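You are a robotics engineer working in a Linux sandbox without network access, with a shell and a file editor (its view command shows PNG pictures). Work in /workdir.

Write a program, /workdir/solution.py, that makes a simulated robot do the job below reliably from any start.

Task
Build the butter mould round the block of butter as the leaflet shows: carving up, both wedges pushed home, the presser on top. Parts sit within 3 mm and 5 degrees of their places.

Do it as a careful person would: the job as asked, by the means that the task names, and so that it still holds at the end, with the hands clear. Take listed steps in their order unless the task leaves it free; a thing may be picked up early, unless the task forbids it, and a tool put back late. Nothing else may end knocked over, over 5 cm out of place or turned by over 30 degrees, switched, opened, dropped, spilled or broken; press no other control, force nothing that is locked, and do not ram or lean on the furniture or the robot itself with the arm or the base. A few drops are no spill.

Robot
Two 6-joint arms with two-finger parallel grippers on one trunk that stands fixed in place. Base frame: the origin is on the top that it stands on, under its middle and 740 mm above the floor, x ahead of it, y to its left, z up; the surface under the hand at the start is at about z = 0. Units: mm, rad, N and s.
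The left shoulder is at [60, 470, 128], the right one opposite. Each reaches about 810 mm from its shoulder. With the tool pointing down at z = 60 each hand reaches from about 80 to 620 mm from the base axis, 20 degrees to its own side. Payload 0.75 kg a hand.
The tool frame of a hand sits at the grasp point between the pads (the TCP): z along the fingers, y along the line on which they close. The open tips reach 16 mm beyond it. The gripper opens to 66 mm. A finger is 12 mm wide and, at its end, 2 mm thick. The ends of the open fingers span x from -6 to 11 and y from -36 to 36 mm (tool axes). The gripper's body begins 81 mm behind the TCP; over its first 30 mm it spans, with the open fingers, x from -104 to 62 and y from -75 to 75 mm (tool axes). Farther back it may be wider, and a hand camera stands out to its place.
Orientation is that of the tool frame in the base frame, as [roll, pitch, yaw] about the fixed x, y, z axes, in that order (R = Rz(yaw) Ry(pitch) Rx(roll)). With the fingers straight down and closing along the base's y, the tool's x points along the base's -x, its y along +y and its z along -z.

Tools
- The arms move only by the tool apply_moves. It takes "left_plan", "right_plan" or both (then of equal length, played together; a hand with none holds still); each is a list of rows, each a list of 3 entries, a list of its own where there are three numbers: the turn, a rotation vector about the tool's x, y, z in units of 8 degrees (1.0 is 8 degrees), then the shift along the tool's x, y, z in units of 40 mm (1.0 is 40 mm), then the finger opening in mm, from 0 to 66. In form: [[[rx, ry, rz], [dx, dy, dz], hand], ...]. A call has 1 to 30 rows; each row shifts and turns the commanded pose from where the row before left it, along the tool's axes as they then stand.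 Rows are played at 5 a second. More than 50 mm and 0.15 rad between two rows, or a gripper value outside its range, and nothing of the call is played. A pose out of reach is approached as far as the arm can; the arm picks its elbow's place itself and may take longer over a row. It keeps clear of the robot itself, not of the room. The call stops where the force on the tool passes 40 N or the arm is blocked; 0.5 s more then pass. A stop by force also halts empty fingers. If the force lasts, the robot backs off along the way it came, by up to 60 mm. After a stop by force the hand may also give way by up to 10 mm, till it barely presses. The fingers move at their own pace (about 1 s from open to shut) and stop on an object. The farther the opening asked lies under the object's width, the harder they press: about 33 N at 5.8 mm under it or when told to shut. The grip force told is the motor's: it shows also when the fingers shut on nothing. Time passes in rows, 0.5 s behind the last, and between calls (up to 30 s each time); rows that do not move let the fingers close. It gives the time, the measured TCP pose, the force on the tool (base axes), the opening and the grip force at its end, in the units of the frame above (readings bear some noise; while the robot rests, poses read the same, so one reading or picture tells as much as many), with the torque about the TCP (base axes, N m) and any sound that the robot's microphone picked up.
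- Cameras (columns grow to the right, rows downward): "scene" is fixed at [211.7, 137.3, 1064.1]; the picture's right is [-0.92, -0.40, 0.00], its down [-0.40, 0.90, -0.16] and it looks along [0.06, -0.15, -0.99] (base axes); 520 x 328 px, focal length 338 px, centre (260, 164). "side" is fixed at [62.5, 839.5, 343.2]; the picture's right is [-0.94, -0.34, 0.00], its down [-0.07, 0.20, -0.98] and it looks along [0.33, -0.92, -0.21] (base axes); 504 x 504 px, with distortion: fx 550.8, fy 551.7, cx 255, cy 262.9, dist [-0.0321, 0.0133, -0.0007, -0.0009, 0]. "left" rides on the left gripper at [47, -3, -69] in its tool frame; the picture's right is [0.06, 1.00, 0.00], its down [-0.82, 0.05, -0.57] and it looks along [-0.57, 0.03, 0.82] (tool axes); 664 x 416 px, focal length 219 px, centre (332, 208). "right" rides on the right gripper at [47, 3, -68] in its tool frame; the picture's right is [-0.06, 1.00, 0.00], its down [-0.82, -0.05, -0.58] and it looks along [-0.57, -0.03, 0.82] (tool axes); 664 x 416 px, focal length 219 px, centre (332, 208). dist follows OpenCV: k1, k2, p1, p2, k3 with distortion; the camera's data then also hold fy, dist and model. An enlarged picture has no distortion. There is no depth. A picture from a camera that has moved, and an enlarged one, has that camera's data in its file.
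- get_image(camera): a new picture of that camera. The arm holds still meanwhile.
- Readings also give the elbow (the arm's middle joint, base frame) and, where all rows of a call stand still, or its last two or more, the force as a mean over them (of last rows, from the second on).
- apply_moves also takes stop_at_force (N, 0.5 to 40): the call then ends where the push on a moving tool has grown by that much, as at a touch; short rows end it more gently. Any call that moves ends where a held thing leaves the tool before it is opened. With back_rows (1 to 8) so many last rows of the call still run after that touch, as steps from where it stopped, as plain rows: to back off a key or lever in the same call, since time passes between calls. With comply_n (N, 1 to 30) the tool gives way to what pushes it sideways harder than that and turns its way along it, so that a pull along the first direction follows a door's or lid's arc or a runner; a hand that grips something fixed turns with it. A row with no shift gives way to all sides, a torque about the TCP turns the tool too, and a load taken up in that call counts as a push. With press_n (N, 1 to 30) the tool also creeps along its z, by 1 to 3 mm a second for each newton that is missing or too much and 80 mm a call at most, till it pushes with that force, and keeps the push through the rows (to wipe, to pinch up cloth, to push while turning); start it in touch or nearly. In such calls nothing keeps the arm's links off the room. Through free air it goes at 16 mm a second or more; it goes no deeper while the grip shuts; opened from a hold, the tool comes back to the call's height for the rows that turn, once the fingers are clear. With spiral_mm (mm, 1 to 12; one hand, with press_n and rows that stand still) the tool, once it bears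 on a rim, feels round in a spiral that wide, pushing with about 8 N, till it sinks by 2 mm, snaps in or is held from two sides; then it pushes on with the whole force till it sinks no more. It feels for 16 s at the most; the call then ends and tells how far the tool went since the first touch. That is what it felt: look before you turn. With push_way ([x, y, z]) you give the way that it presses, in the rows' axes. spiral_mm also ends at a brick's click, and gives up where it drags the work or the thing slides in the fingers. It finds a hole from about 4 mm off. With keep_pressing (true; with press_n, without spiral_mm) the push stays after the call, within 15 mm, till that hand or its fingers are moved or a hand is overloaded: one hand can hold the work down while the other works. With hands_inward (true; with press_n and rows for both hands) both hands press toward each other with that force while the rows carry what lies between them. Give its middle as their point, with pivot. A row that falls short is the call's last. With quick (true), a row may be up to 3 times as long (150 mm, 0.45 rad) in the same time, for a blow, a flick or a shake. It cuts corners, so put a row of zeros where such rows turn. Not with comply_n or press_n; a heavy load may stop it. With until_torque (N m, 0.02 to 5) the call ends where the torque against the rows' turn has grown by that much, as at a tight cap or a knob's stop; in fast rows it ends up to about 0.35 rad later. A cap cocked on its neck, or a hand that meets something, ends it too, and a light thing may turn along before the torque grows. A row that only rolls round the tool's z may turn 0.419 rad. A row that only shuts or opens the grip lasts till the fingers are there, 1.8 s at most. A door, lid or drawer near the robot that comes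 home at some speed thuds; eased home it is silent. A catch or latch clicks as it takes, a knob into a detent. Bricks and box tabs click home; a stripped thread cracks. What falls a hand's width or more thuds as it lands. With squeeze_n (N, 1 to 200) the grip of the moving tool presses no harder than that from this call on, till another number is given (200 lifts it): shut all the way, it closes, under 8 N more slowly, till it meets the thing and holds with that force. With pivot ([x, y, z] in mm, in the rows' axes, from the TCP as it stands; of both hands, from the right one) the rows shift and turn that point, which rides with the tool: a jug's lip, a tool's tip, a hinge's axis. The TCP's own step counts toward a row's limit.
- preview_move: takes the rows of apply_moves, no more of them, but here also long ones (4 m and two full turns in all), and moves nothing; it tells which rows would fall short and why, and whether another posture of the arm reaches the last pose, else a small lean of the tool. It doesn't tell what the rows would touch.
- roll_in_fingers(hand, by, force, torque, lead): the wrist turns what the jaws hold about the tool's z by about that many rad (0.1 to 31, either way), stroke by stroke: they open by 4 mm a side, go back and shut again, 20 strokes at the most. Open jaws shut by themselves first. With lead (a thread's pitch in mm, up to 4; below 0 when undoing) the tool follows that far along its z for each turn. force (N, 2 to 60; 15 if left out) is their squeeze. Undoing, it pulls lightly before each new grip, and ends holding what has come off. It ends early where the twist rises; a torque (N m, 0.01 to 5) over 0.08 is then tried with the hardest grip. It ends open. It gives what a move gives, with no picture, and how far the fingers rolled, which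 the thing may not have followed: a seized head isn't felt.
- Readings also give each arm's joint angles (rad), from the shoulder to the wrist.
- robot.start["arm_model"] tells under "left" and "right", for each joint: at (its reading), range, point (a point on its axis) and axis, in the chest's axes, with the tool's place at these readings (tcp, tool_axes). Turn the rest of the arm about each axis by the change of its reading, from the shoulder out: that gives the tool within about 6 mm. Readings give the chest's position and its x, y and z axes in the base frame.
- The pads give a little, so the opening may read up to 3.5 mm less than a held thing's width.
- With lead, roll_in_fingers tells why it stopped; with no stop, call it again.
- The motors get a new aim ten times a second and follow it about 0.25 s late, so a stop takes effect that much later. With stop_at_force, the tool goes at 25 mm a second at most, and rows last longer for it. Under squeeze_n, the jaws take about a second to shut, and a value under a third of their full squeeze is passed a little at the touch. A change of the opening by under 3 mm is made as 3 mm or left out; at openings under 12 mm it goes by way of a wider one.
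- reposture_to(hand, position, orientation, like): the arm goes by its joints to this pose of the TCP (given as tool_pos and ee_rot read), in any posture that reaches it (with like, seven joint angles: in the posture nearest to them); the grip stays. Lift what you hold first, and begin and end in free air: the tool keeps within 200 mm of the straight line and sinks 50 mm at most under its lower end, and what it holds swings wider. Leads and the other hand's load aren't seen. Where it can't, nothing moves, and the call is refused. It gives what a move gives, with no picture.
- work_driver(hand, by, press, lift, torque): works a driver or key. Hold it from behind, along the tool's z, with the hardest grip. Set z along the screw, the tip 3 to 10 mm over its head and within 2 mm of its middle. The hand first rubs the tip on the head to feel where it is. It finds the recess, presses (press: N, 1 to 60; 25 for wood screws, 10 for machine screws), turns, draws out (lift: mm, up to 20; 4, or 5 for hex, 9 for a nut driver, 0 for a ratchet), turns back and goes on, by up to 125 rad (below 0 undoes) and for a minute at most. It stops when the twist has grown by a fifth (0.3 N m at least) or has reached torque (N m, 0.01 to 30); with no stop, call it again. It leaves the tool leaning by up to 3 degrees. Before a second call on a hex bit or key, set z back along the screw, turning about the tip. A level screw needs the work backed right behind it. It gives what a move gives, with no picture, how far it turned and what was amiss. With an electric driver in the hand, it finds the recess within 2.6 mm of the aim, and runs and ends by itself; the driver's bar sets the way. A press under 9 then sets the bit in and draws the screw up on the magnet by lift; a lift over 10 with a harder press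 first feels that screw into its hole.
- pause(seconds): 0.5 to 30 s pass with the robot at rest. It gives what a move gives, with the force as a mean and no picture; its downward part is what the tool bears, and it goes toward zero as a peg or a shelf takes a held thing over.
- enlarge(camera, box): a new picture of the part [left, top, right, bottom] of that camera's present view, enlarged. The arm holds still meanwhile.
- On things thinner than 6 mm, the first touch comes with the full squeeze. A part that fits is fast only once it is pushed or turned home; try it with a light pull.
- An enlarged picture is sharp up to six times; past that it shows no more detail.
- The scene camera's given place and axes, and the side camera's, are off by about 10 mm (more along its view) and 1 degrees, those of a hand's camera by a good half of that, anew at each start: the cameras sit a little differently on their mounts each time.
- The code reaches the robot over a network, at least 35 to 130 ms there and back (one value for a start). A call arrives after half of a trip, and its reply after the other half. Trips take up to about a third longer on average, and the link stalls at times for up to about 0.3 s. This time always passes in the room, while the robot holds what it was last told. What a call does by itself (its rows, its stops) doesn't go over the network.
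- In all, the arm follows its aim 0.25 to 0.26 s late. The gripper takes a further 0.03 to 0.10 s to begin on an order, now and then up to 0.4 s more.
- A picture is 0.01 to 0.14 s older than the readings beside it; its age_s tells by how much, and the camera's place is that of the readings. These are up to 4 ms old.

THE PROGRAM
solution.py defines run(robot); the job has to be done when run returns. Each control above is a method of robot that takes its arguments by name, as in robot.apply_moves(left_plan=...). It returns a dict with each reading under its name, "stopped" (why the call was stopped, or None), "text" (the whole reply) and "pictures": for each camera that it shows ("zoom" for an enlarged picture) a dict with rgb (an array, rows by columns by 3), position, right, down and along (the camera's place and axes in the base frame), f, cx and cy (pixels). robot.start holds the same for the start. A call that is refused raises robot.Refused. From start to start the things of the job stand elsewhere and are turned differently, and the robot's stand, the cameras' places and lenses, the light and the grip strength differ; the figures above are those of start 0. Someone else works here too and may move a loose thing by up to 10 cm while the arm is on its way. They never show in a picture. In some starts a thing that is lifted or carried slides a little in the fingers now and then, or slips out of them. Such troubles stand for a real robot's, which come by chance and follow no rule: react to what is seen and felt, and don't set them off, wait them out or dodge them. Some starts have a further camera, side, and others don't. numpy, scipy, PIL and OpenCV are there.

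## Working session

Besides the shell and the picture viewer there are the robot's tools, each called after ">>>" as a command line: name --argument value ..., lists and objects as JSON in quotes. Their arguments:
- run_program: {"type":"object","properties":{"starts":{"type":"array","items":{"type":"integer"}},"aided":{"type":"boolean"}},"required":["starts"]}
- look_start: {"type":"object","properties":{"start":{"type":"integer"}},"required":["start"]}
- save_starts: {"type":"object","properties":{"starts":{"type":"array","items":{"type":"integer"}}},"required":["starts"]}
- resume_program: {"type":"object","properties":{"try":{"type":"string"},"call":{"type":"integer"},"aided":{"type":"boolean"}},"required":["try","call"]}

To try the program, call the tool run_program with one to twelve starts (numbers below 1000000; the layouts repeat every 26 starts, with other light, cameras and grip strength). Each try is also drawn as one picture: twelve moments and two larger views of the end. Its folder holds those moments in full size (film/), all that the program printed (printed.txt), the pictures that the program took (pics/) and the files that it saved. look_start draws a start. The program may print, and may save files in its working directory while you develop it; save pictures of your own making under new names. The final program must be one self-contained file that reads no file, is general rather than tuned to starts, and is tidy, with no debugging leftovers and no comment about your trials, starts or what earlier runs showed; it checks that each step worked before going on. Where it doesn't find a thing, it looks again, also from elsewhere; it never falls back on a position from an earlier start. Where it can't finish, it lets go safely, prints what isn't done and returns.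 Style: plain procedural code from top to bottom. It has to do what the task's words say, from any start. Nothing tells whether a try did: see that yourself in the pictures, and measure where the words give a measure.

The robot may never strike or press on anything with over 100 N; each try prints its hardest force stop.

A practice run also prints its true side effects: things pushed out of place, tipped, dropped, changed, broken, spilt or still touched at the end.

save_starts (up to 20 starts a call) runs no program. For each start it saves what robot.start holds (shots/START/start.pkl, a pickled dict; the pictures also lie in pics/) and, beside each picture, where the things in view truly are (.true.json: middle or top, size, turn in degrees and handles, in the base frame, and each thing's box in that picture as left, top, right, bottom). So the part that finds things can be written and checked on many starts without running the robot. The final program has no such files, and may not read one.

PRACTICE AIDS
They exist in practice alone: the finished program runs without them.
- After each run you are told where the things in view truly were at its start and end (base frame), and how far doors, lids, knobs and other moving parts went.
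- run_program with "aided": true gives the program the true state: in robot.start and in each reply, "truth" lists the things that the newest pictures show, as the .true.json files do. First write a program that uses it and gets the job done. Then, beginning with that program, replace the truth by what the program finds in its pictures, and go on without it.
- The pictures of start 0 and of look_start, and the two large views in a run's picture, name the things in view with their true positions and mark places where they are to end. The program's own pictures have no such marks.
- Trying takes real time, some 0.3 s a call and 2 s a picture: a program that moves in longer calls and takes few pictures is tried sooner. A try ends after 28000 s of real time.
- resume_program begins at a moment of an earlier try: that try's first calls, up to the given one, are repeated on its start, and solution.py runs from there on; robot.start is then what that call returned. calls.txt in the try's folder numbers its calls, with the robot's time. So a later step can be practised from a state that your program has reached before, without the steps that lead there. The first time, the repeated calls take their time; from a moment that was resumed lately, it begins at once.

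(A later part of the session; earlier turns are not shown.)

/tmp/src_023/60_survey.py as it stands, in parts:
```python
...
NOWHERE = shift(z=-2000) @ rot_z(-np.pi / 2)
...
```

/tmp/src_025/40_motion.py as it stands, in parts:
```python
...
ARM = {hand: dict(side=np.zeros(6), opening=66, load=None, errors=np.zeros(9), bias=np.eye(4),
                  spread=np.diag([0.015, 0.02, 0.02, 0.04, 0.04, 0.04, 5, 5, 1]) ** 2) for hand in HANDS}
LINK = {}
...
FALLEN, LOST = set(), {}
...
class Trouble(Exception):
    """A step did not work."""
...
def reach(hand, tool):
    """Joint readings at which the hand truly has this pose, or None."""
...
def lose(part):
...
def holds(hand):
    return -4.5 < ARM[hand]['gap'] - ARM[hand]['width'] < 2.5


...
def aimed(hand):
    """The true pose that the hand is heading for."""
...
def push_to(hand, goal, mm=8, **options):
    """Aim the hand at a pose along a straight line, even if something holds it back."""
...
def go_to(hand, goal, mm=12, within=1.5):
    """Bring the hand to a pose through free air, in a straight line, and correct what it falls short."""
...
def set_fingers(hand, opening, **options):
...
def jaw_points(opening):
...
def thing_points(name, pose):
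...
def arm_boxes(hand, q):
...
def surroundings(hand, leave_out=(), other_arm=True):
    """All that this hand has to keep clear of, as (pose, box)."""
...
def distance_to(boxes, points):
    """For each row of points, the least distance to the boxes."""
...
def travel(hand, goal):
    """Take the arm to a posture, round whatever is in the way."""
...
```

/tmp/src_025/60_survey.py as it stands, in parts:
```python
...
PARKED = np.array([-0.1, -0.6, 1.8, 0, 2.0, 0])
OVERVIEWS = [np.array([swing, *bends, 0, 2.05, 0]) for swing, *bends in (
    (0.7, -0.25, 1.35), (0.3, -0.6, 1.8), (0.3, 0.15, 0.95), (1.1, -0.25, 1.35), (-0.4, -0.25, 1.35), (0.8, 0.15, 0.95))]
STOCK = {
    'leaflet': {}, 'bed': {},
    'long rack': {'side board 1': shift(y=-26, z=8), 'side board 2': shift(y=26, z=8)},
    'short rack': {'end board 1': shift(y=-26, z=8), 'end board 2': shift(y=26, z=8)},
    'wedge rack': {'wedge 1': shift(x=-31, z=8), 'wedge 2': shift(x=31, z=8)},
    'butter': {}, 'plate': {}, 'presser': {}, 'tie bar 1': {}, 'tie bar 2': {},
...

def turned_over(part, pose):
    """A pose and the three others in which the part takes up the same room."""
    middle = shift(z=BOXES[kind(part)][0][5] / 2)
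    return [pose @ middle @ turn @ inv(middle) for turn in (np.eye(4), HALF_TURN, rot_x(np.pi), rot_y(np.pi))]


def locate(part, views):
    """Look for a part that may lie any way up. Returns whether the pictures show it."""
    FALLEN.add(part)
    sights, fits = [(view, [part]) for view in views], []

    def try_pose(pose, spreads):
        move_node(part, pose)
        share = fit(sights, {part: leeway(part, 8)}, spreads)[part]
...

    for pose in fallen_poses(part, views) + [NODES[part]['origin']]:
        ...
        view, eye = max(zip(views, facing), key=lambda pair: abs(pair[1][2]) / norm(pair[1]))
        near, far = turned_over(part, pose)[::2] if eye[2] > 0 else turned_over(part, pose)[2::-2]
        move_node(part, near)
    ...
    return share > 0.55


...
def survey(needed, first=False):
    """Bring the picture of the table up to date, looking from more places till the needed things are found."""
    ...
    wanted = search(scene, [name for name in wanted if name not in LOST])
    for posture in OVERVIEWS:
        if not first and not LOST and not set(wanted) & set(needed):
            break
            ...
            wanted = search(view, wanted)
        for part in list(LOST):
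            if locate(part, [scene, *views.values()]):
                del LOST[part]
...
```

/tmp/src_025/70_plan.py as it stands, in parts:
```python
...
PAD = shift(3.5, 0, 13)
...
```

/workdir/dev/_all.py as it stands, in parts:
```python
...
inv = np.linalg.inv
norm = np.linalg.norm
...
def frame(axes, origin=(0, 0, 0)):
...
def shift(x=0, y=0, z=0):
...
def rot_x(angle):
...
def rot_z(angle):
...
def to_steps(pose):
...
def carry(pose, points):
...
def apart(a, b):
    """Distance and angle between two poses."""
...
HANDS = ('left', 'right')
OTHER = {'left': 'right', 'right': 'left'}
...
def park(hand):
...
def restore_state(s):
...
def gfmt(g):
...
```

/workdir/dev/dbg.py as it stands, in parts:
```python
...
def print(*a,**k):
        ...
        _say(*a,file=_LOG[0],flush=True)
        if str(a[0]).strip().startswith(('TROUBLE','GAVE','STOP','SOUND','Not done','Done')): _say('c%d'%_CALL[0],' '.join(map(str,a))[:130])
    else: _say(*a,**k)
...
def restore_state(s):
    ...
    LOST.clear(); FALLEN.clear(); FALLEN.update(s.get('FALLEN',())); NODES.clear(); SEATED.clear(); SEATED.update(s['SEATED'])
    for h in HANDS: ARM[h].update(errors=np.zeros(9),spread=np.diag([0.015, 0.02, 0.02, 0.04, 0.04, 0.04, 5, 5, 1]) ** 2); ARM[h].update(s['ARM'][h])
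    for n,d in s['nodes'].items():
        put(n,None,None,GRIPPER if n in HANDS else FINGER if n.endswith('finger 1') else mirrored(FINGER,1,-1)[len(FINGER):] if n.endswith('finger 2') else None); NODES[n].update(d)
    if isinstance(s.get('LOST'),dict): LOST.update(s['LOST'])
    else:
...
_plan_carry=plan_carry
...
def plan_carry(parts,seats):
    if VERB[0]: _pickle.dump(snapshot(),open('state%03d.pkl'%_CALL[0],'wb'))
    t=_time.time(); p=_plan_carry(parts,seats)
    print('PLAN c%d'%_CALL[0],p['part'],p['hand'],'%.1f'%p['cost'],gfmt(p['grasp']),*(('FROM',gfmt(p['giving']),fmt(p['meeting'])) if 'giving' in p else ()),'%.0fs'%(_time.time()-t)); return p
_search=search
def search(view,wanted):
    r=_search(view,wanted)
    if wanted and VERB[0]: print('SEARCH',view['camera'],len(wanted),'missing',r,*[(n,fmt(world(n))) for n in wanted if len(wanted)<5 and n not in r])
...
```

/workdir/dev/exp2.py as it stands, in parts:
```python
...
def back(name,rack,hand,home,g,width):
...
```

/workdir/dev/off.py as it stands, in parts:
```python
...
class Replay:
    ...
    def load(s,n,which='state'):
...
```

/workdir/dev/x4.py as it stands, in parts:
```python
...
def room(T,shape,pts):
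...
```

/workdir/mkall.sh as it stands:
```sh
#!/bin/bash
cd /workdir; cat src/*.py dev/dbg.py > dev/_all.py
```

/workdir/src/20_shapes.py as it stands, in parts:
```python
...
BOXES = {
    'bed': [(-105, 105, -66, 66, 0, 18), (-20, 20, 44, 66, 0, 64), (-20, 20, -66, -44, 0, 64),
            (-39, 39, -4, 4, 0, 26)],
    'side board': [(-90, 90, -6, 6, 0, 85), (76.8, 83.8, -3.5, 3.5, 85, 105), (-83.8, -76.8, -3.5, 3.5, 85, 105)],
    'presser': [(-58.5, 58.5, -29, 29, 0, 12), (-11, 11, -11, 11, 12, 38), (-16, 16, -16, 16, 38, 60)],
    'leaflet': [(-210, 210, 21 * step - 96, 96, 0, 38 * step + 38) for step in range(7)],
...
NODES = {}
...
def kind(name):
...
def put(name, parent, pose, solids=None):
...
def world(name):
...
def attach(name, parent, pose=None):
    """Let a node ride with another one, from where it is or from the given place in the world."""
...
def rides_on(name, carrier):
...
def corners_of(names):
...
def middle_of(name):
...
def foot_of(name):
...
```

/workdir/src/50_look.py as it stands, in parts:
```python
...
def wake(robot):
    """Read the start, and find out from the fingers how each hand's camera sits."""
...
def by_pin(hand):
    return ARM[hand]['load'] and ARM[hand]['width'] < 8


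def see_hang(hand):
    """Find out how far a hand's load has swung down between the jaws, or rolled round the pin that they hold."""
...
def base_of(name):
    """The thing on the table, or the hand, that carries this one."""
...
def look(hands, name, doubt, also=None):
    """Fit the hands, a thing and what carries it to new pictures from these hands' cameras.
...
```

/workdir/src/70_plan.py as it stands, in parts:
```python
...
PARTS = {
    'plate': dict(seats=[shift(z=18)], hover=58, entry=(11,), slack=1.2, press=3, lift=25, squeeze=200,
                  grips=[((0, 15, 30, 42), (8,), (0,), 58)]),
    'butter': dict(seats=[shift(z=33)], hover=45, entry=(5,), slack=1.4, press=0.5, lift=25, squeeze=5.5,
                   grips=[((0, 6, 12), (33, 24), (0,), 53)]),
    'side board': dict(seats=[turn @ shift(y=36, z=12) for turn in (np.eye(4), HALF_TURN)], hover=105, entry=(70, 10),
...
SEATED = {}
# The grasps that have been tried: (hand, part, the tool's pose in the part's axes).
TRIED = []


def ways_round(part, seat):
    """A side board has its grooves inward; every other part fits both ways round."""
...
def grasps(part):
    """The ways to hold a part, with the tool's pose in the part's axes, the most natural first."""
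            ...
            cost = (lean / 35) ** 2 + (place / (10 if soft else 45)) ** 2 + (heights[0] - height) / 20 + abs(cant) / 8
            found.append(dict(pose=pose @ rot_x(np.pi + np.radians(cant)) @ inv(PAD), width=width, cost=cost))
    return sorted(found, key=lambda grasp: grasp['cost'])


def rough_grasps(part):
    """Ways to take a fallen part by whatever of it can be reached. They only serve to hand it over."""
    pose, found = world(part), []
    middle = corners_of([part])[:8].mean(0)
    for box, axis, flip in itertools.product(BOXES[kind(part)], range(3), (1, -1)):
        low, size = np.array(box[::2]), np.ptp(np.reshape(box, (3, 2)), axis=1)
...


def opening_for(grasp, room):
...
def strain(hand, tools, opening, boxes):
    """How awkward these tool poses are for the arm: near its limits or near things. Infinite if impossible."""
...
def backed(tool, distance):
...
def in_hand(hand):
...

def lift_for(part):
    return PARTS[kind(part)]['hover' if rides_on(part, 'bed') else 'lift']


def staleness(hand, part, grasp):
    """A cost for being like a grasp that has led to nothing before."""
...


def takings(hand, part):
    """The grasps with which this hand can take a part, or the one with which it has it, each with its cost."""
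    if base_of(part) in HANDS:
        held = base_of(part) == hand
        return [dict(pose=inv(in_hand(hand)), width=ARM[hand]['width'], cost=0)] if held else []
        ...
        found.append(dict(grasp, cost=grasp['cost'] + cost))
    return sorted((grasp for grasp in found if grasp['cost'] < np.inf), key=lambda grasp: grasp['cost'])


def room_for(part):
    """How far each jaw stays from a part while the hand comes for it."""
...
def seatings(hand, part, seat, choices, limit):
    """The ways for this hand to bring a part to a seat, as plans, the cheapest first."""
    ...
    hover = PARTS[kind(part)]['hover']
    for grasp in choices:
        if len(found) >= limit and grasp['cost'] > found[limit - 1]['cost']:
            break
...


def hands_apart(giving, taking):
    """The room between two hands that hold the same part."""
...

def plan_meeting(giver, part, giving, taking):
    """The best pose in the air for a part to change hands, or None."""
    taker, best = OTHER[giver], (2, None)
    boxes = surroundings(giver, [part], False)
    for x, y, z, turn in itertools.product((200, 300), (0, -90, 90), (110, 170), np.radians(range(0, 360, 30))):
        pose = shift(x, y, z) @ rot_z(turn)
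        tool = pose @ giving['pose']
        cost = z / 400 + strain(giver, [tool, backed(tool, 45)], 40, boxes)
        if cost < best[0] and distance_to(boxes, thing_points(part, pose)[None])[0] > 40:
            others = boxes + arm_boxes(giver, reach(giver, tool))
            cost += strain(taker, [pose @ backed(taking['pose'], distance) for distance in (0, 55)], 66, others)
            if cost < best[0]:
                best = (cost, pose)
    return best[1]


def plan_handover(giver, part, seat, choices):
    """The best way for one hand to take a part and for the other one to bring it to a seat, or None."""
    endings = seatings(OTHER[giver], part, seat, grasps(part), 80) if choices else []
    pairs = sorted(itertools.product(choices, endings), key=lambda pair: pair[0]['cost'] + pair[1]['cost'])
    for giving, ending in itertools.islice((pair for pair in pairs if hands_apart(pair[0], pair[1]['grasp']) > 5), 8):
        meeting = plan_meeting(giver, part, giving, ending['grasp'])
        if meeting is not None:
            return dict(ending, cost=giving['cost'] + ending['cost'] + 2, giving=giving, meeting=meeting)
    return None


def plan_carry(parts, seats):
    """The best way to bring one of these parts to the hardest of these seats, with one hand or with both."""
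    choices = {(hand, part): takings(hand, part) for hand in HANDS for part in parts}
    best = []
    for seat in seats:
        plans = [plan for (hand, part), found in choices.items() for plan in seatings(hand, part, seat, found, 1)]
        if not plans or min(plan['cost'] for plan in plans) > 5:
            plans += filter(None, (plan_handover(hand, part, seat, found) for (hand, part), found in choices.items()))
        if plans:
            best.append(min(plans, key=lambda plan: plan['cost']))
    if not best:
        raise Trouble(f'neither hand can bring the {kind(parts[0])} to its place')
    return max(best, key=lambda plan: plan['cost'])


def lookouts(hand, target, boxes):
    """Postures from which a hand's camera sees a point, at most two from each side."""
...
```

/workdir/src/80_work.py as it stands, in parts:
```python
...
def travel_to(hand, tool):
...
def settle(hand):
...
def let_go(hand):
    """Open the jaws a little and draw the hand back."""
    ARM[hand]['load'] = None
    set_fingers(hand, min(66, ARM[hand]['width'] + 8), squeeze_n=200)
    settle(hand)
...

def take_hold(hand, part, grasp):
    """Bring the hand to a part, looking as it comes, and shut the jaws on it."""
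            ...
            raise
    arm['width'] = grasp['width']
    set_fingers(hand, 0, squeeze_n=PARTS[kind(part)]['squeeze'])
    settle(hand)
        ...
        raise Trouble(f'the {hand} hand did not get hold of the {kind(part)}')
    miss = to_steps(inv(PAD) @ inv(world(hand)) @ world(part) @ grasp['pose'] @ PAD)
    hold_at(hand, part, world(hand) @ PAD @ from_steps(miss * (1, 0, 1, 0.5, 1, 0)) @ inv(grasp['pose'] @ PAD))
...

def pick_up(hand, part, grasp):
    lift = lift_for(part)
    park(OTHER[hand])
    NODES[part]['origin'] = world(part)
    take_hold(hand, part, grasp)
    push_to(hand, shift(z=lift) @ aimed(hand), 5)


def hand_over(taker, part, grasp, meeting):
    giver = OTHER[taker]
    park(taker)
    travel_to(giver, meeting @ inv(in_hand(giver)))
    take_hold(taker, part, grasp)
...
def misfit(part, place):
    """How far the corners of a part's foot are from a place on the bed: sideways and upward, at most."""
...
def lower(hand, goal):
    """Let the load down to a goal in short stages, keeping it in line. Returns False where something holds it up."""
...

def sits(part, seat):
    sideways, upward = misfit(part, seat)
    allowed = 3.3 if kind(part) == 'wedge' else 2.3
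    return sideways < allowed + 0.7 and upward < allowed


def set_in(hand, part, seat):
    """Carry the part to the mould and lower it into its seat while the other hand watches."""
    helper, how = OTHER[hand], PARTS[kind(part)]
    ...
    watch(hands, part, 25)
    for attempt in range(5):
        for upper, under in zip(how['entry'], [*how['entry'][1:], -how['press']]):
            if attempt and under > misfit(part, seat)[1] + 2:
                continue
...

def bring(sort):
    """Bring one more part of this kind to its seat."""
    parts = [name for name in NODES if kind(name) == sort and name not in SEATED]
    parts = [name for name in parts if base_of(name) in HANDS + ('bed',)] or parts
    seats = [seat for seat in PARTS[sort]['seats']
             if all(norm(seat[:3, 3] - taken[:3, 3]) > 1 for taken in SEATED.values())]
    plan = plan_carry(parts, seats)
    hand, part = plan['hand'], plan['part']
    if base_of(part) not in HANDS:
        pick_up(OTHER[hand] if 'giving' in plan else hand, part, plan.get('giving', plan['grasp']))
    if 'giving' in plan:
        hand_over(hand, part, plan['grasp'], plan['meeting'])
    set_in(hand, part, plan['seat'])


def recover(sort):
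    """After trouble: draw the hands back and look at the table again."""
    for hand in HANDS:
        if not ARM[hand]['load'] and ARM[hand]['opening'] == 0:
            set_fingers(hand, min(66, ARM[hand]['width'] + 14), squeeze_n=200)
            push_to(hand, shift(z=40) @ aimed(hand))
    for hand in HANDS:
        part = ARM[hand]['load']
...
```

```bash
cd /workdir; cat > /tmp/sub.py <<'E'
def sub(p,a,b):
    p='/workdir/src/'+p if '/' not in p else p
    s=open(p).read(); assert s.count(a)==1,(p,a,s.count(a)); open(p,'w').write(s.replace(a,b))
def cut(p,a,b,new):
    p='/workdir/src/'+p if '/' not in p else p
    s=open(p).read(); i=s.index(a); j=s.index(b,i) if b else len(s); open(p,'w').write(s[:i]+new+s[j:])
E
python3 - <<'E'
exec(open('/tmp/sub.py').read())
sub('70_plan.py','''    pose, found = world(part), []
    middle = corners_of([part])[:8].mean(0)
''','''    pose, middle, found = world(part), middle_of(part), []
''')
sub('70_plan.py','''width=width, cost=cost))''','''width=width, cost=cost,
                              rough=False))''')
cut('70_plan.py','def lift_for(part)','def staleness','''def lift_for(part, grasp):
    """How far a part goes straight up when it is taken. A roughly held one gets room to swing down."""
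    if grasp['rough']:
        return norm(corners_of([part]) - (world(part) @ grasp['pose'])[:3, 3], axis=1).max() + 30
    return PARTS[kind(part)]['hover' if rides_on(part, 'bed') else 'lift'] + 25 * (part in FALLEN)


''')
cut('70_plan.py','''        held = base_of(part) == hand''','''    return sorted((grasp for grasp in found if grasp''','''        return [dict(ARM[hand]['grasp'], pose=inv(in_hand(hand)), cost=0)] if base_of(part) == hand else []
    boxes, found = surroundings(hand, (), False), []
    for grasp in grasps(part) + (rough_grasps(part) if part in FALLEN else []):
        tool, opening = world(part) @ grasp['pose'], opening_for(grasp, room_for(part))
        sunk = max(1.5 - carry(tool, jaw_points(opening))[:, 2].min(), 0)
        if sunk < 3:
            tool = shift(z=sunk) @ tool
            tools = [tool, backed(tool, 25), backed(tool, 55), shift(z=lift_for(part, grasp)) @ tool]
            cost = grasp['cost'] + staleness(hand, part, grasp) + strain(hand, tools, opening, boxes)
            found.append(dict(grasp, pose=inv(world(part)) @ tool, cost=cost))
''')
sub('70_plan.py','''    for grasp in choices:
        if len(found)''','''    for grasp in (grasp for grasp in choices if not grasp['rough']):
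        if len(found)''')
cut('70_plan.py','def plan_meeting','def lookouts','''def plan_meeting(giver, part, giving, taking):
    """The best pose in the air for a part to change hands, or None."""
    taker, best, tilt = OTHER[giver], (2, None), np.eye(3)
    if by_pin(giver):
        tilt = world(part)[:3, :3]
    elif giving['rough']:
        tilt = Rotation.align_vectors([(0, 0, -1)], [giving['pose'][:3, 2] + taking['pose'][:3, 2]])[0].as_matrix()
    boxes = surroundings(giver, [part], False)
    for x, y, z, turn in itertools.product((200, 300), (0, -90, 90), (110, 170, 230), np.radians(range(0, 360, 30))):
        pose = shift(x, y, z) @ rot_z(turn) @ frame(tilt)
        tool = pose @ giving['pose']
        cost = z / 400 + strain(giver, [tool, backed(tool, 45)], 40, boxes)
        if cost < best[0] and distance_to(boxes, thing_points(part, pose)[None])[0] > 40:
            others = boxes + arm_boxes(giver, reach(giver, tool))
            cost += strain(taker, [pose @ backed(taking['pose'], distance) for distance in (0, 55)], 66, others)
            if cost < best[0]:
                best = (cost, pose)
    return best[1]


def pair_cost(pair):
    """The cost of a handover. The arms cannot well bring their hands to face each other."""
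    giving, ending = pair
    angle = np.arccos(np.clip(giving['pose'][:3, 2] @ ending['grasp']['pose'][:3, 2], -1, 1))
    return 2 + giving['cost'] + ending['cost'] + (max(angle - 1.5, 0) / 0.3) ** 2


def plan_handover(giver, part, seat, choices):
    """The best way for one hand to take a part and for the other one to bring it to a seat, or None.

    With no seat, the other hand only gets a proper hold of the part.
    """
    endings = [dict(cost=grasp['cost'], part=part, hand=OTHER[giver], grasp=grasp, seat=None) for grasp in grasps(part)]
    if seat is not None and choices:
        endings = seatings(OTHER[giver], part, seat, grasps(part), 160)
    pairs = sorted(itertools.product(choices[:300], endings[:300]), key=pair_cost)[:15000]
    for giving, ending in itertools.islice((pair for pair in pairs if hands_apart(pair[0], pair[1]['grasp']) > 5), 30):
        meeting = plan_meeting(giver, part, giving, ending['grasp'])
        if meeting is not None:
            return dict(ending, cost=pair_cost((giving, ending)), giving=giving, meeting=meeting)
    return None


def plan_carry(parts, seats):
    """The best way to bring one of these parts to the hardest of these seats, with one hand or with both."""
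    choices = {(hand, part): takings(hand, part) for hand in HANDS for part in parts}

    def handovers(seat):
        return list(filter(None, (plan_handover(hand, part, seat, found) for (hand, part), found in choices.items())))

    best = []
    for seat in seats:
        plans = [plan for (hand, part), found in choices.items() for plan in seatings(hand, part, seat, found, 1)]
        if not plans or min(plan['cost'] for plan in plans) > 5:
            plans += handovers(seat)
        if plans:
            best.append(min(plans, key=lambda plan: plan['cost']))
    return max(best or handovers(None), key=lambda plan: plan['cost'] * (1 if best else -1), default=None)


''')
sub('50_look.py',"return ARM[hand]['load'] and ARM[hand]['width'] < 8","return ARM[hand]['load'] and ARM[hand]['grasp']['width'] < 8")
sub('40_motion.py',"return -4.5 < ARM[hand]['gap'] - ARM[hand]['width'] < 2.5","return -4.5 < ARM[hand]['gap'] - ARM[hand]['grasp']['width'] < 2.5")
sub('80_work.py',"min(66, ARM[hand]['width'] + 8)","opening_for(ARM[hand]['grasp'], 4)")
sub('80_work.py',"min(66, ARM[hand]['width'] + 14)","opening_for(ARM[hand]['grasp'], 7)")
sub('80_work.py',"    arm['width'] = grasp['width']\n","    arm['grasp'] = grasp\n")
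cut('80_work.py','def pick_up','def hand_over','''def pick_up(hand, part, grasp):
    lift = lift_for(part, grasp)
    park(OTHER[hand])
    NODES[part]['origin'] = world(part)
    take_hold(hand, part, grasp)
    push_to(hand, shift(z=lift) @ aimed(hand), 5)
    if grasp['rough']:
        settle(hand)
        see_hang(hand)


''')
cut('80_work.py','def bring(sort)','def recover','''def bring(sort):
    """Bring one more part of this kind to its seat, or at least into a hand that has a proper hold of it."""
    parts = [name for name in NODES if kind(name) == sort and name not in SEATED]
    seats = [seat for seat in PARTS[sort]['seats']
             if all(norm(seat[:3, 3] - taken[:3, 3]) > 1 for taken in SEATED.values())]
    begun = [name for name in parts if base_of(name) in HANDS + ('bed',)]
    plan = plan_carry(begun or FALLEN.intersection(parts), seats) or not begun and plan_carry(parts, seats)
    if not plan:
        raise Trouble(f'neither hand can bring the {sort} to its place')
    hand, part = plan['hand'], plan['part']
    if base_of(part) not in HANDS:
        grasp = plan.get('giving', plan['grasp'])
        pick_up(OTHER[hand] if 'giving' in plan else hand, part, grasp)
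        if grasp['rough']:
            return
    if 'giving' in plan:
        hand_over(hand, part, plan['grasp'], plan['meeting'])
    if plan['seat'] is not None:
        set_in(hand, part, plan['seat'])


''')
sub('/workdir/dev/dbg.py','''    t=_time.time(); p=_plan_carry(parts,seats)
''','''    t=_time.time(); p=_plan_carry(parts,seats)
    if not p:
        if parts: print('PLAN c%d'%_CALL[0],'none for',parts,'%.0fs'%(_time.time()-t))
        return p
''')
sub('/workdir/dev/dbg.py','''    for n,d in s['nodes'].items():
        put(n''','''    for h in HANDS:
        if 'width' in ARM[h] and 'grasp' not in ARM[h]: ARM[h]['grasp']=dict(width=ARM[h]['width'],rough=False)
    for n,d in s['nodes'].items():
        put(n''')
E
grep -n "'width'\]" src/*.py | cut -c1-150; cat > dev/exp8.py <<'E'
_build=build
def build():
    if LOST: recover('bed')
    _build()
E
./res.sh 023_start55 213 dev/exp8.py
```

```text
src/40_motion.py:86:    return -4.5 < ARM[hand]['gap'] - ARM[hand]['grasp']['width'] < 2.5
src/50_look.py:104:    return ARM[hand]['load'] and ARM[hand]['grasp']['width'] < 8
src/70_plan.py:76:    return min(66, grasp['width'] + 2 * room)
src/70_plan.py:155:    boxes = hand_boxes(giving['pose'], giving['width'])
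src/70_plan.py:157:    jaws = distance_to(boxes, np.array([carry(tool, jaw_points(taking['width'])) for tool in tools]))
2008 solution.py
```

>>> resume_program --try "023_start55" --call 213 --aided true

```text
start 55: the program ran to its end; ended at 1615 s after 767 calls; force stops 0; side effects: none; picture: runs/029_start55/film.png
truly, at the start (base frame, mm): butter mould bed middle [394.0, -76.0, 32.0], turned 172.0 degrees; carved wheat plate middle [143.0, -14.0, 8.0], turned 118.0 degrees; block of cold butter middle [182.0, 284.0, 28.0], turned -130.0 degrees; grooved side board middle [416.0, 227.0, 61.0], turned -63.0 degrees; grooved side board middle [463.0, 251.0, 61.0], turned -63.0 degrees; end board middle [328.0, -229.0, 48.0], turned -18.0 degrees; end board middle [378.0, -245.0, 48.0], turned -18.0 degrees; wedge middle [479.0, -391.0, 57.0], turned -105.0 degrees; tie bar middle [192.0, -206.0, 8.0], turned 150.0 degrees; wedge middle [463.0, -451.0, 57.0], turned -105.0 degrees; tie bar middle [189.0, -341.0, 8.0], turned -83.0 degrees; presser middle [336.0, -455.0, 30.0], turned 168.0 degrees; short drying block middle [353.0, -237.0, 12.0], turned -108.0 degrees; wedge block middle [471.0, -421.0, 18.0], turned -105.0 degrees; long drying block middle [440.0, 239.0, 12.0], turned -63.0 degrees; butter slab middle [211.0, 287.0, 3.0], turned -108.0 degrees
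truly, at the end (base frame, mm): butter mould bed middle [394.0, -76.0, 32.0], turned 172.0 degrees; carved wheat plate middle [395.0, -76.0, 26.0], turned 172.0 degrees; block of cold butter middle [393.0, -76.0, 55.0], turned -8.0 degrees; grooved side board middle [400.0, -40.0, 65.0], turned -8.0 degrees; grooved side board middle [389.0, -111.0, 65.0], turned 172.0 degrees; end board middle [459.0, -85.0, 58.0], turned 171.0 degrees; end board middle [329.0, -66.0, 58.0], turned 171.0 degrees; wedge middle [386.0, -123.0, 67.0], turned -8.0 degrees; tie bar middle [315.0, -64.0, 105.0], turned 171.0 degrees; wedge middle [401.0, -29.0, 67.0], turned 172.0 degrees; tie bar middle [474.0, -87.0, 105.0], turned 172.0 degrees; presser middle [394.0, -75.0, 107.0], turned -8.0 degrees; butter slab middle [210.0, 288.0, 3.0], turned -108.0 degrees; wedge block middle [469.0, -421.0, 18.0], turned -106.0 degrees; short drying block middle [352.0, -239.0, 12.0], turned -109.0 degrees
c260 TROUBLE neither hand can bring the side board to its place
c595 TROUBLE the wedge does not sit right
c842 TROUBLE the presser is not where it was
real 1197 s, cpu 279 s seated 11 looks 607
```

```bash
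cd /workdir; cut -c1-200 runs/029_start55/log.txt | head -40
```

```text
LOSTAT side board 1 [367.7 112.3 69.3|0.0 1.6 -94.7] from [430.1 223.0 8.0|-0.0 -0.0 -63.4]
SEARCH scene camera 1 missing [] ('slab', '[225.7 283.1 -0.0|-0.0 -0.0 -108.4]')
LOCATE c241 side board 1 True [328.9 176.    7.2] yaw -71 tilt 91 z 0..14 8s TRUTH [317.0, 180.0, 6.0] -70.0 90 [0.0, 12.0] TRUTH [461.0, 252.0, 61.0] -63.0 0 [8.0, 113.0]
PLAN c241 side board 1 right 7.6 at[ 0.  0. 72.] z[ 0.3 -0.  -0.9] x[0.9 0.  0.3] FROM at[80.  0. 95.] z[-0.  -1.  -0.2] x[ 0.   0.2 -1. ] [200.0 0.0 110.0|38.8 13.7 0.0] 4s
  look500 c245  0.82 v0.82 l[-0.6 0.3 -0.7|0.1 0.1 0.0] go 0.7-5
  look501 c248  0.91 v0.91 go 2.1+1 1.0-1
  look502 c251  0.95 v0.95 go 3.3-2 0.6-0
PLAN c260 none for ['side board 1'] 37s
TROUBLE neither hand can bring the side board to its place
SEARCH scene camera 1 missing ['presser']
PLAN c272 side board 1 right 3.3 at[ 0.  0. 72.] z[ 0.3 -0.  -0.9] x[0.9 0.  0.3] FROM at[79. -1. 96.] z[-0.7 -0.5 -0.5] x[ 0.4  0.3 -0.8] [200.0 90.0 110.0|65.3 -10.0 82.1] 2s
  look503 c278  0.85 v0.85 r[-0.4 -1.1 0.5|0.2 -0.1 -0.1] g[-0.3 0.1 0.1|-1.7 -0.2 0.0] go 1.7-0 1.7-0 0.8+0 2.9-2
  look504 c281  0.76 v0.76 go 1.9-2 0.9-1
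  look505 c284  0.76 v0.76 go 1.8-2 0.9-2
  look506 c298  0.92 v0.96,0.92 r[-0.6 0.5 0.2|-0.0 -0.5 0.0] l[-0.0 -0.3 -0.3|0.3 0.1 -0.0] g[1.2 -0.2 -0.7|0.4 -0.1 -0.2] go 0.7-1 0.5+1
  look507 c303  0.91 v0.96,0.91 go 2.4+1 1.6-1 1.1-0
      misfit 2.5 1.0 [0.3 -1.9 0.4|-1.2 0.3 -0.4]
  look508 c307  0.90 v0.95,0.90 go 2.8-1 0.9+1
      misfit 1.3 1.1 [-0.9 0.4 0.9|-0.6 0.1 0.4]
  look509 c323  0.88 v0.96,0.92 go 0.6+4 1.3+5 1.9+1 1.9+1 1.2+0 2.1+5 1.4+3 1.2+3 0.8+1 2.1+1 1.3-1 1.9-1 1.0-2 1.0-2
      misfit 1.3 2.9 [-0.8 1.0 -2.6|-0.0 0.2 0.0]
  look510 c331  0.88 v0.95,0.91 go 2.5-3 1.8+1 2.3+2 1.5+1 1.4-1 2.4-1
      misfit 2.3 0.2 [-1.9 -0.7 -0.0|-0.2 0.1 0.3]
  look511 c337  0.90 v0.95,0.93 go 4.6-2 2.1-1 1.8-1 0.4-1
      misfit 1.7 2.3 [0.8 1.3 -1.4|0.2 -0.6 -0.1]
  look512 c340  0.89 v0.95,0.93 go 0.6+1
      misfit 0.8 1.7 [0.8 0.1 0.9|-0.2 -0.5 -0.1]
  look513 c345  0.85 v0.96,0.87 go 2.3+2 1.0+2 0.9+4
      misfit 0.7 1.9 [0.7 -0.2 1.0|-1.0 -0.5 0.0]
  look514 c350  0.93 v0.97,0.92 go 4.9+2
      misfit 0.4 0.2 [0.1 -0.1 0.1|-0.4 -0.0 0.1]
PLAN c350 side board 2 right 5.0 at[22.  0. 72.] z[-0.3 -0.  -0.9] x[ 0.9  0.  -0.3] FROM at[-22.  -0.  72.] z[ 0.6 -0.  -0.8] x[ 0.8 -0.   0.6] [200.0 0.0 110.0|-0.0 -0.0 -150.0] 8s
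  look515 c356  0.92 v0.96 l[-0.1 0.9 0.7|0.1 -0.0 0.1] go
  look516 c361  0.92 v0.96 go 3.3-2 2.1-1 2.1-1 1.3+0
  look517 c365  0.92 v0.96 go 1.9+2 1.8+2 0.7+1
  look518 c376  0.95 v0.94 r[0.9 -0.7 0.3|0.1 0.1 0.0] g[-0.1 -0.0 0.4|0.1 0.4 -0.1] go 3.4-1 0.5+1 1.3-4
  look519 c379  0.87 v0.89 go 2.9+2 0.3-2
  look520 c381  0.86 v0.86 go 1.0-0
  look521 c394  0.84 v0.85,0.92 r[-0.1 0.1 0.6|0.1 -0.1 -0.1] l[-0.5 -0.6 -1.1|0.3 -0.2 -0.0] g[0.4 -0.0 0.6|-0.0 0.0 0.0] go 0.5+0 2.2-2
  look522 c398  0.89 v0.88,0.90 go 2.2+4 0.9-1
```

```bash
cd /workdir; grep -n -B14 -A8 "TROUBLE the wedge" runs/029_start55/log.txt | cut -c1-190;  grep -n -B4 -A8 "TROUBLE the presser" runs/029_start55/log.txt | cut -c1-190; grep SEARCH runs/029_start55/log.txt | cut -c1-200
```

```text
82-  SHORT 551 right row 8 (row 8: the arm is stretched; short by 13.0 mm and 0.035 rad)
83-  look546 c555  0.73 v0.86,0.88 r[1.9 1.5 -0.7|0.1 -0.3 0.1] l[-0.8 -0.7 1.0|0.3 -0.0 -0.1] g[0.3 -0.0 -0.7|0.5 -0.2 -0.2] go 1.1+1 3.9+0
84-  look547 c561  0.73 v0.86,0.92 go 2.2-8 1.1-2 1.8-2 1.1+2
85-      misfit 3.1 0.4 [1.3 2.8 0.3|0.0 0.0 0.1]
86-  look548 c566  0.77 v0.90,0.92 go 1.3-1 1.7-0 0.5+1
87-      misfit 1.3 0.7 [1.1 -0.6 0.6|-0.5 -0.1 0.2]
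88-  look549 c575  0.78 v0.89,0.93 go 2.8+1 1.0-0 0.4+1 0.9+3 1.1+2 0.8-0 0.5-0
89-      misfit 0.6 0.3 [-0.5 0.3 0.2|-0.3 0.0 0.1]
90-    WIGGLE [3.2 4.8 1.2]
91-  look550 c585  0.70 v0.84,0.90 / 0.70 v0.84,0.90 go 0.7+2 0.7+2 0.7+3 0.9+5 1.1-0 0.9+0 0.8+2
92-      misfit 0.4 0.2 [-0.4 0.0 0.1|0.6 -0.3 -0.1]
93-  look551 c590  0.73 v0.88,0.88 go 6.8+18 2.5+2
94-  look552 c595  0.67 v0.93,0.88 / 0.73 v0.93,0.88 go 1.4-0
95-      misfit 4.1 0.5 [-0.7 -4.0 0.5|-2.3 -0.0 0.2]
96:TROUBLE the wedge does not sit right
97-PLAN c607 wedge 2 right 1.3 at[-0. -0. 87.] z[-0.  -0.3 -0.9] x[-0.  -0.9  0.3] 0s
98-  look553 c610  0.55 v0.90 / 0.51 v0.89 / 0.51 v0.89 / 0.51 v0.89 / 0.50 v0.89 / 0.51 v0.89 r[-0.7 -0.4 0.8|0.1 -0.1 0.0] go
99-  look554 c614  0.54 v0.91 / 0.54 v0.91 / 0.54 v0.91 / 0.54 v0.91 / 0.54 v0.91 / 0.54 v0.91 go 1.7+0 1.4-2 1.2+1
100-  look555 c616  0.75 v0.91 go 0.9+1
101-  look556 c626  0.79 v0.87,0.92 r[-0.7 -0.8 -0.2|0.1 -0.1 -0.1] l[0.3 0.7 -0.2|0.2 -0.0 -0.1] g[-1.1 0.0 -0.7|0.2 -0.8 0.1] go 1.5+0 0.8-0 3.6+1
102-  look557 c629  0.73 v0.85,0.91 go 0.7-0
103-      misfit 0.7 1.0 [0.6 0.2 -1.0|0.3 0.2 0.4]
104-  look558 c645  0.71 v0.88,0.87 / 0.72 v0.88,0.87 go 2.7+2 1.9-1 3.1-1 1.4-1 1.3-2 2.0+1 2.9-0 0.7+0 2.9+2 1.3+2 1.3+2 1.8-3 2.9-1 1.2-1
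164-      misfit 0.6 0.4 [-0.0 0.2 -0.3|-0.3 -0.1 -0.4]
165-PLAN c834 presser right 0.1 at[ 0.  0. 47.] z[ 0.   0.2 -1. ] x[0.  1.  0.2] 1s
166-  look591 c839  0.91 v0.91 r[0.0 -0.4 -1.1|-0.1 -0.3 -0.0] go
167-  look592 c842 FAILED 0.00 v0.00 / 0.02 v0.02 / 0.04 v0.04 go 3.1-1 1.2-1
168:TROUBLE the presser is not where it was
169-SEARCH scene camera 1 missing ['presser']
170-SEARCH left camera 1 missing ['presser']
171-SEARCH right camera 1 missing ['presser']
172-SEARCH left camera 1 missing ['presser']
173-SEARCH right camera 1 missing [] ('presser', '[290.5 -531.7 0.0|-0.0 -0.0 -7.4]')
174-PLAN c881 presser right 0.1 at[ 0.  0. 47.] z[-0.2  0.  -1. ] x[-1.   0.   0.2] 1s
175-  look593 c885  0.89 v0.89 r[0.2 -0.1 -0.2|0.4 0.0 0.0] go
176-  look594 c889  0.79 v0.79 go 1.2-2 1.8-1 0.7-0
SEARCH scene camera 1 missing [] ('slab', '[225.7 283.1 -0.0|-0.0 -0.0 -108.4]')
SEARCH scene camera 1 missing ['presser']
SEARCH scene camera 1 missing ['presser']
SEARCH left camera 1 missing ['presser']
SEARCH right camera 1 missing ['presser']
SEARCH left camera 1 missing ['presser']
SEARCH right camera 1 missing [] ('presser', '[290.5 -531.7 0.0|-0.0 -0.0 -7.4]')
```

```bash
cd /workdir; ./mkall.sh; cat > /tmp/t.py <<'E'
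exec(open('/workdir/dev/off.py').read())
VERB[0]=0
restore_state(pickle.load(open('/workdir/runs/029_start55/state260.pkl','rb')))
part='side board 1'; ch=takings('left',part); g=ch[0]; print(gfmt(g), world(part).round(2))
seat=PARTS['side board']['seats'][0]
endings=seatings('right',part,seat,grasps(part),160); print(len(endings))
pairs=sorted(itertools.product(ch,endings),key=pair_cost)
for p in pairs:
    ha=hands_apart(p[0],p[1]['grasp'])
    print('%.1f'%pair_cost(p),gfmt(p[1]['grasp']),'world z',(world(part)@p[1]['grasp']['pose'])[:3,2].round(2),'%.0f'%ha, ha>5 and plan_meeting('left',part,g,p[1]['grasp']) is not None)
E
cd /tmp && python3 t.py | head -50
```

```text
at[79. -1. 96.] z[-0.7 -0.5 -0.5] x[ 0.4  0.3 -0.8] [[  0.5  -0.1  -0.9 363.1]
 [ -0.5   0.8  -0.3 157.5]
 [  0.8   0.6   0.3 143.4]
 [  0.    0.    0.    1. ]]
23
3.3 at[ 0.  0. 72.] z[ 0.3 -0.  -0.9] x[0.9 0.  0.3] world z [ 1.   0.1 -0.1] 51 False
3.4 at[ 0.  0. 72.] z[ 0.3  0.  -0.9] x[-0.9  0.  -0.3] world z [ 1.   0.1 -0.1] 28 False
3.5 at[-22.   0.  72.] z[ 0.3 -0.  -0.9] x[0.9 0.  0.3] world z [ 1.   0.1 -0.1] 86 False
3.5 at[-22.   0.  72.] z[ 0.3  0.  -0.9] x[-0.9  0.  -0.3] world z [ 1.   0.1 -0.1] 47 False
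3.5 at[-22.   0.  72.] z[ 0.2 -0.  -1. ] x[1.  0.  0.2] world z [ 0.9  0.2 -0.2] 51 False
3.7 at[-22.   0.  72.] z[ 0.2  0.  -1. ] x[-1.   0.  -0.2] world z [ 0.9  0.2 -0.2] 24 False
3.7 at[ 0.  0. 72.] z[ 0.5  0.  -0.9] x[-0.9  0.  -0.5] world z [1.  0.  0.1] 49 False
3.8 at[22.  0. 72.] z[ 0.3 -0.  -0.9] x[0.9 0.  0.3] world z [ 1.   0.1 -0.1] 38 False
3.9 at[ 0.  0. 72.] z[ 0.2 -0.  -1. ] x[1.  0.  0.2] world z [ 0.9  0.2 -0.2] 35 False
3.9 at[-44.   0.  72.] z[ 0.2 -0.  -1. ] x[1.  0.  0.2] world z [ 0.9  0.2 -0.2] 104 False
4.0 at[-22.   0.  72.] z[ 0.5  0.  -0.9] x[-0.9  0.  -0.5] world z [1.  0.  0.1] 86 False
4.0 at[22.  0. 72.] z[ 0.5  0.  -0.9] x[-0.9  0.  -0.5] world z [1.  0.  0.1] 30 False
4.0 at[-44.   0.  72.] z[ 0.2  0.  -1. ] x[-1.   0.  -0.2] world z [ 0.9  0.2 -0.2] 44 False
4.0 at[22.  0. 72.] z[ 0.3  0.  -0.9] x[-0.9  0.  -0.3] world z [ 1.   0.1 -0.1] 10 False
4.2 at[-44.   0.  72.] z[ 0.3  0.  -0.9] x[-0.9  0.  -0.3] world z [ 1.   0.1 -0.1] 104 False
4.2 at[-44.   0.  72.] z[ 0.3 -0.  -0.9] x[0.9 0.  0.3] world z [ 1.   0.1 -0.1] 108 False
4.3 at[ 0.  0. 72.] z[ 0.2  0.  -1. ] x[-1.   0.  -0.2] world z [ 0.9  0.2 -0.2] 5 False
4.5 at[-44.   0.  72.] z[ 0. -0. -1.] x[1. 0. 0.] world z [ 0.9  0.3 -0.3] 51 False
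4.8 at[44.  0. 72.] z[ 0.5 -0.  -0.9] x[0.9 0.  0.5] world z [1.  0.  0.1] 25 False
4.8 at[44.  0. 72.] z[ 0.5  0.  -0.9] x[-0.9  0.  -0.5] world z [1.  0.  0.1] 14 False
4.8 at[-44.   0.  72.] z[ 0.  0. -1.] x[-1.  0.  0.] world z [ 0.9  0.3 -0.3] 17 False
5.2 at[44.  0. 72.] z[ 0.3 -0.  -0.9] x[0.9 0.  0.3] world z [ 1.   0.1 -0.1] 21 False
5.6 at[44.  0. 72.] z[ 0.3  0.  -0.9] x[-0.9  0.  -0.3] world z [ 1.   0.1 -0.1] -7 False
```

```bash
cd /workdir; python3 - <<'E'
exec(open('/tmp/sub.py').read())
cut('70_plan.py','def plan_meeting','''    boxes = surroundings(giver, [part], False)
    for x, y''','''def underside(giver, giving, taking):
    """The direction in a part that points down while it changes hands. On its pin it can tilt only a little."""
    if not giving['rough']:
        return np.array([0, 0, -1.0])
    down = giving['pose'][:3, 2] + taking['pose'][:3, 2] + 1e-6
    down /= norm(down)
    if by_pin(giver):
        now = -world(ARM[giver]['load'])[2, :3]
        down = now + (down - now) * min(1, 0.35 / norm(down - now))
    return down / norm(down)


def plan_meeting(giver, part, giving, taking):
    """The best pose in the air for a part to change hands, or None."""
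    taker, best = OTHER[giver], (2, None)
    tilt = Rotation.align_vectors([(0, 0, -1)], [underside(giver, giving, taking)])[0].as_matrix()
''')
cut('70_plan.py','def pair_cost','def plan_handover','''def handover_cost(giver, giving, ending):
    """The cost of both grasps, and more where a hand would have to lie nearly level."""
    down = underside(giver, giving, ending['grasp'])
    steepness = min(grasp['pose'][:3, 2] @ down for grasp in (giving, ending['grasp']))
    return 2 + giving['cost'] + ending['cost'] + (max(0.64 - steepness, 0) / 0.15) ** 2


''')
sub('70_plan.py',"endings[:300]), key=pair_cost)[:15000]","endings[:300]), key=lambda pair: handover_cost(giver, *pair))[:15000]")
sub('70_plan.py',"cost=pair_cost((giving, ending))","cost=handover_cost(giver, giving, ending)")
cut('80_work.py','def sits(','def set_in','''def sits(part, seat):
    """Whether a part is down on its seat. Only the butter and the presser have room to be off sideways."""
    rise = carry(inv(world('bed') @ seat) @ world(part), foot_of(part))[:, 2]
    return (misfit(part, seat)[0] < (3 if part in ('butter', 'presser') else 5)
            and -5 < rise.min() and rise.max() < (3.3 if kind(part) == 'wedge' else 2.3))


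''')
cut('80_work.py','def take_hold','''    miss = to_steps(inv(PAD)''','''def close_in(hand, part, grasp):
    """Bring the open jaws round a part, looking as they come."""
    for doubt, distance in ((25, 22), (4, 7), (4, 0)):
        if not look([hand], part, doubt):
            MISSED.append(part)
            raise Trouble(f'the {kind(part)} is not where it was')
        goal = backed(world(part) @ grasp['pose'], distance)
        go_to(hand, goal)
        if apart(world(hand), goal)[0] > 4.5:
            raise Trouble(f'the {hand} hand cannot get to the {kind(part)}')


def take_hold(hand, part, grasp):
    """Bring the hand to a part and shut the jaws on it. If that fails, the hand draws back."""
    arm, opening = ARM[hand], opening_for(grasp, room_for(part))
    set_fingers(hand, opening)
    travel_to(hand, backed(world(part) @ grasp['pose'], 55))
    arm['grasp'], outside = grasp, world(hand)
    try:
        close_in(hand, part, grasp)
        set_fingers(hand, 0, squeeze_n=PARTS[kind(part)]['squeeze'])
        settle(hand)
        if not holds(hand):
            raise Trouble(f'the {hand} hand did not get hold of the {kind(part)}')
    except Trouble:
        TRIED.append((hand, part, grasp['pose']))
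        set_fingers(hand, opening, squeeze_n=200)
        push_to(hand, backed(world(hand), max((inv(outside) @ world(hand))[2, 3], 0)))
        raise
''')
sub('70_plan.py','''TRIED = []
''','''TRIED = []
# The parts that were not where the hand came for them, once for each time.
MISSED = []
''')
cut('80_work.py','def recover',None,'''def put_down(hand):
    """Set a hand's load down on a free spot of the table, or else on whatever is under it."""
    part, grasp, boxes = ARM[hand]['load'], ARM[hand]['grasp'], surroundings(hand)
    tilt = frame(world(part)[:3, :3] if grasp['rough'] else np.eye(3))
    lowest, best = thing_points(part, tilt)[:, 2].min(), (-1.5, None)
    for x, y, turn in itertools.product(range(140, 540, 50), range(-400, 401, 50), np.radians(range(0, 360, 45))):
        pose = shift(x, y, -lowest) @ rot_z(turn) @ tilt
        cost = -min(distance_to(boxes, thing_points(part, pose)[None])[0], 60) / 10
        if cost < best[0]:
            tool = pose @ inv(in_hand(hand))
            cost += strain(hand, [tool, backed(tool, 30), shift(z=50) @ tool], opening_for(grasp, 11), boxes)
            best = min(best, (cost, tool), key=lambda pair: pair[0])
    if best[1] is not None:
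        travel_to(hand, shift(z=50) @ best[1])
    lower(hand, shift(z=-5 - corners_of([part])[:, 2].min()) @ world(hand))
    attach(part, None)
    FALLEN.add(part)
    let_go(hand)


def butter_has_shifted():
    """Have the free hands look whether the butter still sits where it was set."""
    hands = []
    for hand in HANDS:
        postures = [] if ARM[hand]['load'] else list(lookouts(hand, middle_of('butter'), surroundings(hand)))
        if postures:
            travel(hand, min(postures, key=lambda q: norm(q - PARKED)))
            hands.append(hand)
    return (hands and look(hands, 'bed', 25)
            and not (look(hands, 'butter', 0) and misfit('butter', SEATED['butter'])[0] < 3.5))


def clear_mould():
    """Take the side boards off the mould again, so that the butter can be set anew."""
    for board in sorted(('side board 1', 'side board 2'), key=lambda name: -middle_of(name)[2]):
        if base_of(board) not in HANDS + ('long rack',) and norm(middle_of(board) - middle_of('butter')) < 110:
            choices = [(hand, grasp) for hand in HANDS if not ARM[hand]['load'] for grasp in takings(hand, board)]
            if not choices:
                raise Trouble('neither hand can take the side board off the mould')
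            hand, grasp = min(choices, key=lambda choice: choice[1]['cost'])
            SEATED.pop(board, None)
            pick_up(hand, board, grasp)
        if base_of(board) in HANDS:
            put_down(base_of(board))


def recover(sort):
    """After trouble: draw the hands back, and look at the table again."""
    for hand in HANDS:
        part = ARM[hand]['load']
        if part:
            place = inv(world('bed')) @ world(part)
            top = PARTS[kind(part)]['hover'] + PARTS[kind(part)]['seats'][0][2, 3]
            if norm(place[:2, 3]) < 130 and place[2, 3] < top:
                push_to(hand, shift(z=top - place[2, 3]) @ aimed(hand), 5)
            if ARM[hand]['grasp']['rough']:
                see_hang(hand)
        elif ARM[hand]['opening'] == 0:
            set_fingers(hand, opening_for(ARM[hand]['grasp'], 7), squeeze_n=200)
            push_to(hand, shift(z=40) @ aimed(hand))
    for part in set(MISSED):
        if MISSED.count(part) > 1 and base_of(part) not in HANDS:
            MISSED.remove(part)
            lose(part)
    if 'slab' not in NODES:
        put('slab', None, NOWHERE)
    survey(['bed'] + [base_of(name) for name in NODES if kind(name) == sort])
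    if sort == 'side board' and butter_has_shifted():
        del SEATED['butter']


def steps_left():
    return [sort for sort, how in PARTS.items() if sum(kind(name) == sort for name in SEATED) < len(how['seats'])]


def attempt(action, *arguments):
    """Do something and tell whether it worked."""
    try:
        action(*arguments)
    except (Trouble, ValueError, LINK['robot'].Refused) as trouble:
        print('Trouble:', trouble)
        return False
    return True


def build():
    """Go through the leaflet's steps; a step that goes wrong is looked at and begun again."""
    rounds, fine = [], True
    while steps_left() and rounds.count(steps_left()[0]) < 14:
        rounds.append(steps_left()[0])
        fine = (fine or attempt(recover, steps_left()[0])) and attempt(bring, steps_left()[0])


def run(robot):
    wake(robot)
    for name, contents in STOCK.items():
        put(name, None, NOWHERE)
        for part, pose in contents.items():
            put(part, name, pose)
    attempt(survey, [name for name in STOCK if name != 'leaflet'], True)
    build()
    for hand in HANDS:
        if ARM[hand]['load']:
            attempt(put_down, hand)
        attempt(park, hand)
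    print('Not done: ' + ', '.join(steps_left()) if steps_left() else 'Done: the mould is built.')
''')
sub('80_work.py','''    parts = [name for name in NODES if kind(name) == sort and name not in SEATED]
''','''    if sort == 'butter':
        clear_mould()
    parts = [name for name in NODES if kind(name) == sort and name not in SEATED]
''')
sub('80_work.py','''    if not plan:
        raise''','''    if not plan:
        for hand in HANDS:
            if ARM[hand]['load']:
                put_down(hand)
        raise''')
sub('80_work.py',"    for attempt in range(5):\n        for upper","    for again in range(5):\n        for upper")
sub('80_work.py',"if attempt and under >","if again and under >")
cut('60_survey.py','def turned_over','def locate','''def turned_over(part, pose):
    """A pose and the others in which the part takes up about the same room."""
    box = np.reshape(BOXES[kind(part)][0], (3, 2))
    middle, size = shift(*box.mean(1)), np.ptp(box, axis=1)
    return [pose @ middle @ frame(turn) @ inv(middle) for turn in Rotation.create_group('O').as_matrix()
            if abs(abs(turn @ size) - size).max() < 11]


''')
sub('60_survey.py',"near, far = turned_over(part, pose)[::2] if eye[2] > 0 else turned_over(part, pose)[2::-2]","near, far = (pose, pose @ shift(z=15) @ rot_x(np.pi))[::1 if eye[2] > 0 else -1]")
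sub('60_survey.py','''    for posture in OVERVIEWS:
''','''    for number, posture in enumerate(OVERVIEWS):
''')
sub('60_survey.py','''        for part in list(LOST):
''','''        for part in [name for name in wanted if name in needed and kind(name) in PARTS and number > 2]:
            wanted.remove(part)
            lose(part)
        for part in list(LOST):
''')
sub('/workdir/dev/dbg.py',"('TROUBLE','GAVE'","('Trouble','TROUBLE','GAVE'")
sub('/workdir/dev/res.py',"    build()","    if LOST or FORCE: attempt(recover,steps_left()[0])\n    build()\n    for hand in HANDS:\n        if ARM[hand]['load']: attempt(put_down,hand)\n        attempt(park,hand)\n    print('Done',steps_left())\nFORCE=False")
E
grep -n "attempt" src/40_motion.py src/50_look.py | head -20
```

```text
src/40_motion.py:295:    for attempt in range(400):
src/40_motion.py:296:        grown, other = trees[attempt % 2], trees[1 - attempt % 2]
src/40_motion.py:298:        if attempt:
src/40_motion.py:299:            if attempt < 7 or RANDOM.random() < 0.5:
src/40_motion.py:300:                way = grown[-1 if attempt < 7 else RANDOM.integers(len(grown))]
src/40_motion.py:301:                rise = (0, 0, 45) if attempt < 7 else RANDOM.normal((0, 0, 35), 30)
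src/40_motion.py:315:            stops = (way + rest[::-1])[::-1 if attempt % 2 else 1]
src/50_look.py:162:    for attempt, scale in enumerate((0.5, 1, 1.6)):
src/50_look.py:165:        if attempt or doubt > 5:
src/50_look.py:169:        if attempt and base in HANDS:
src/50_look.py:170:            find_slip(sights, base, (45, 12, 3)[2 - attempt:])
```

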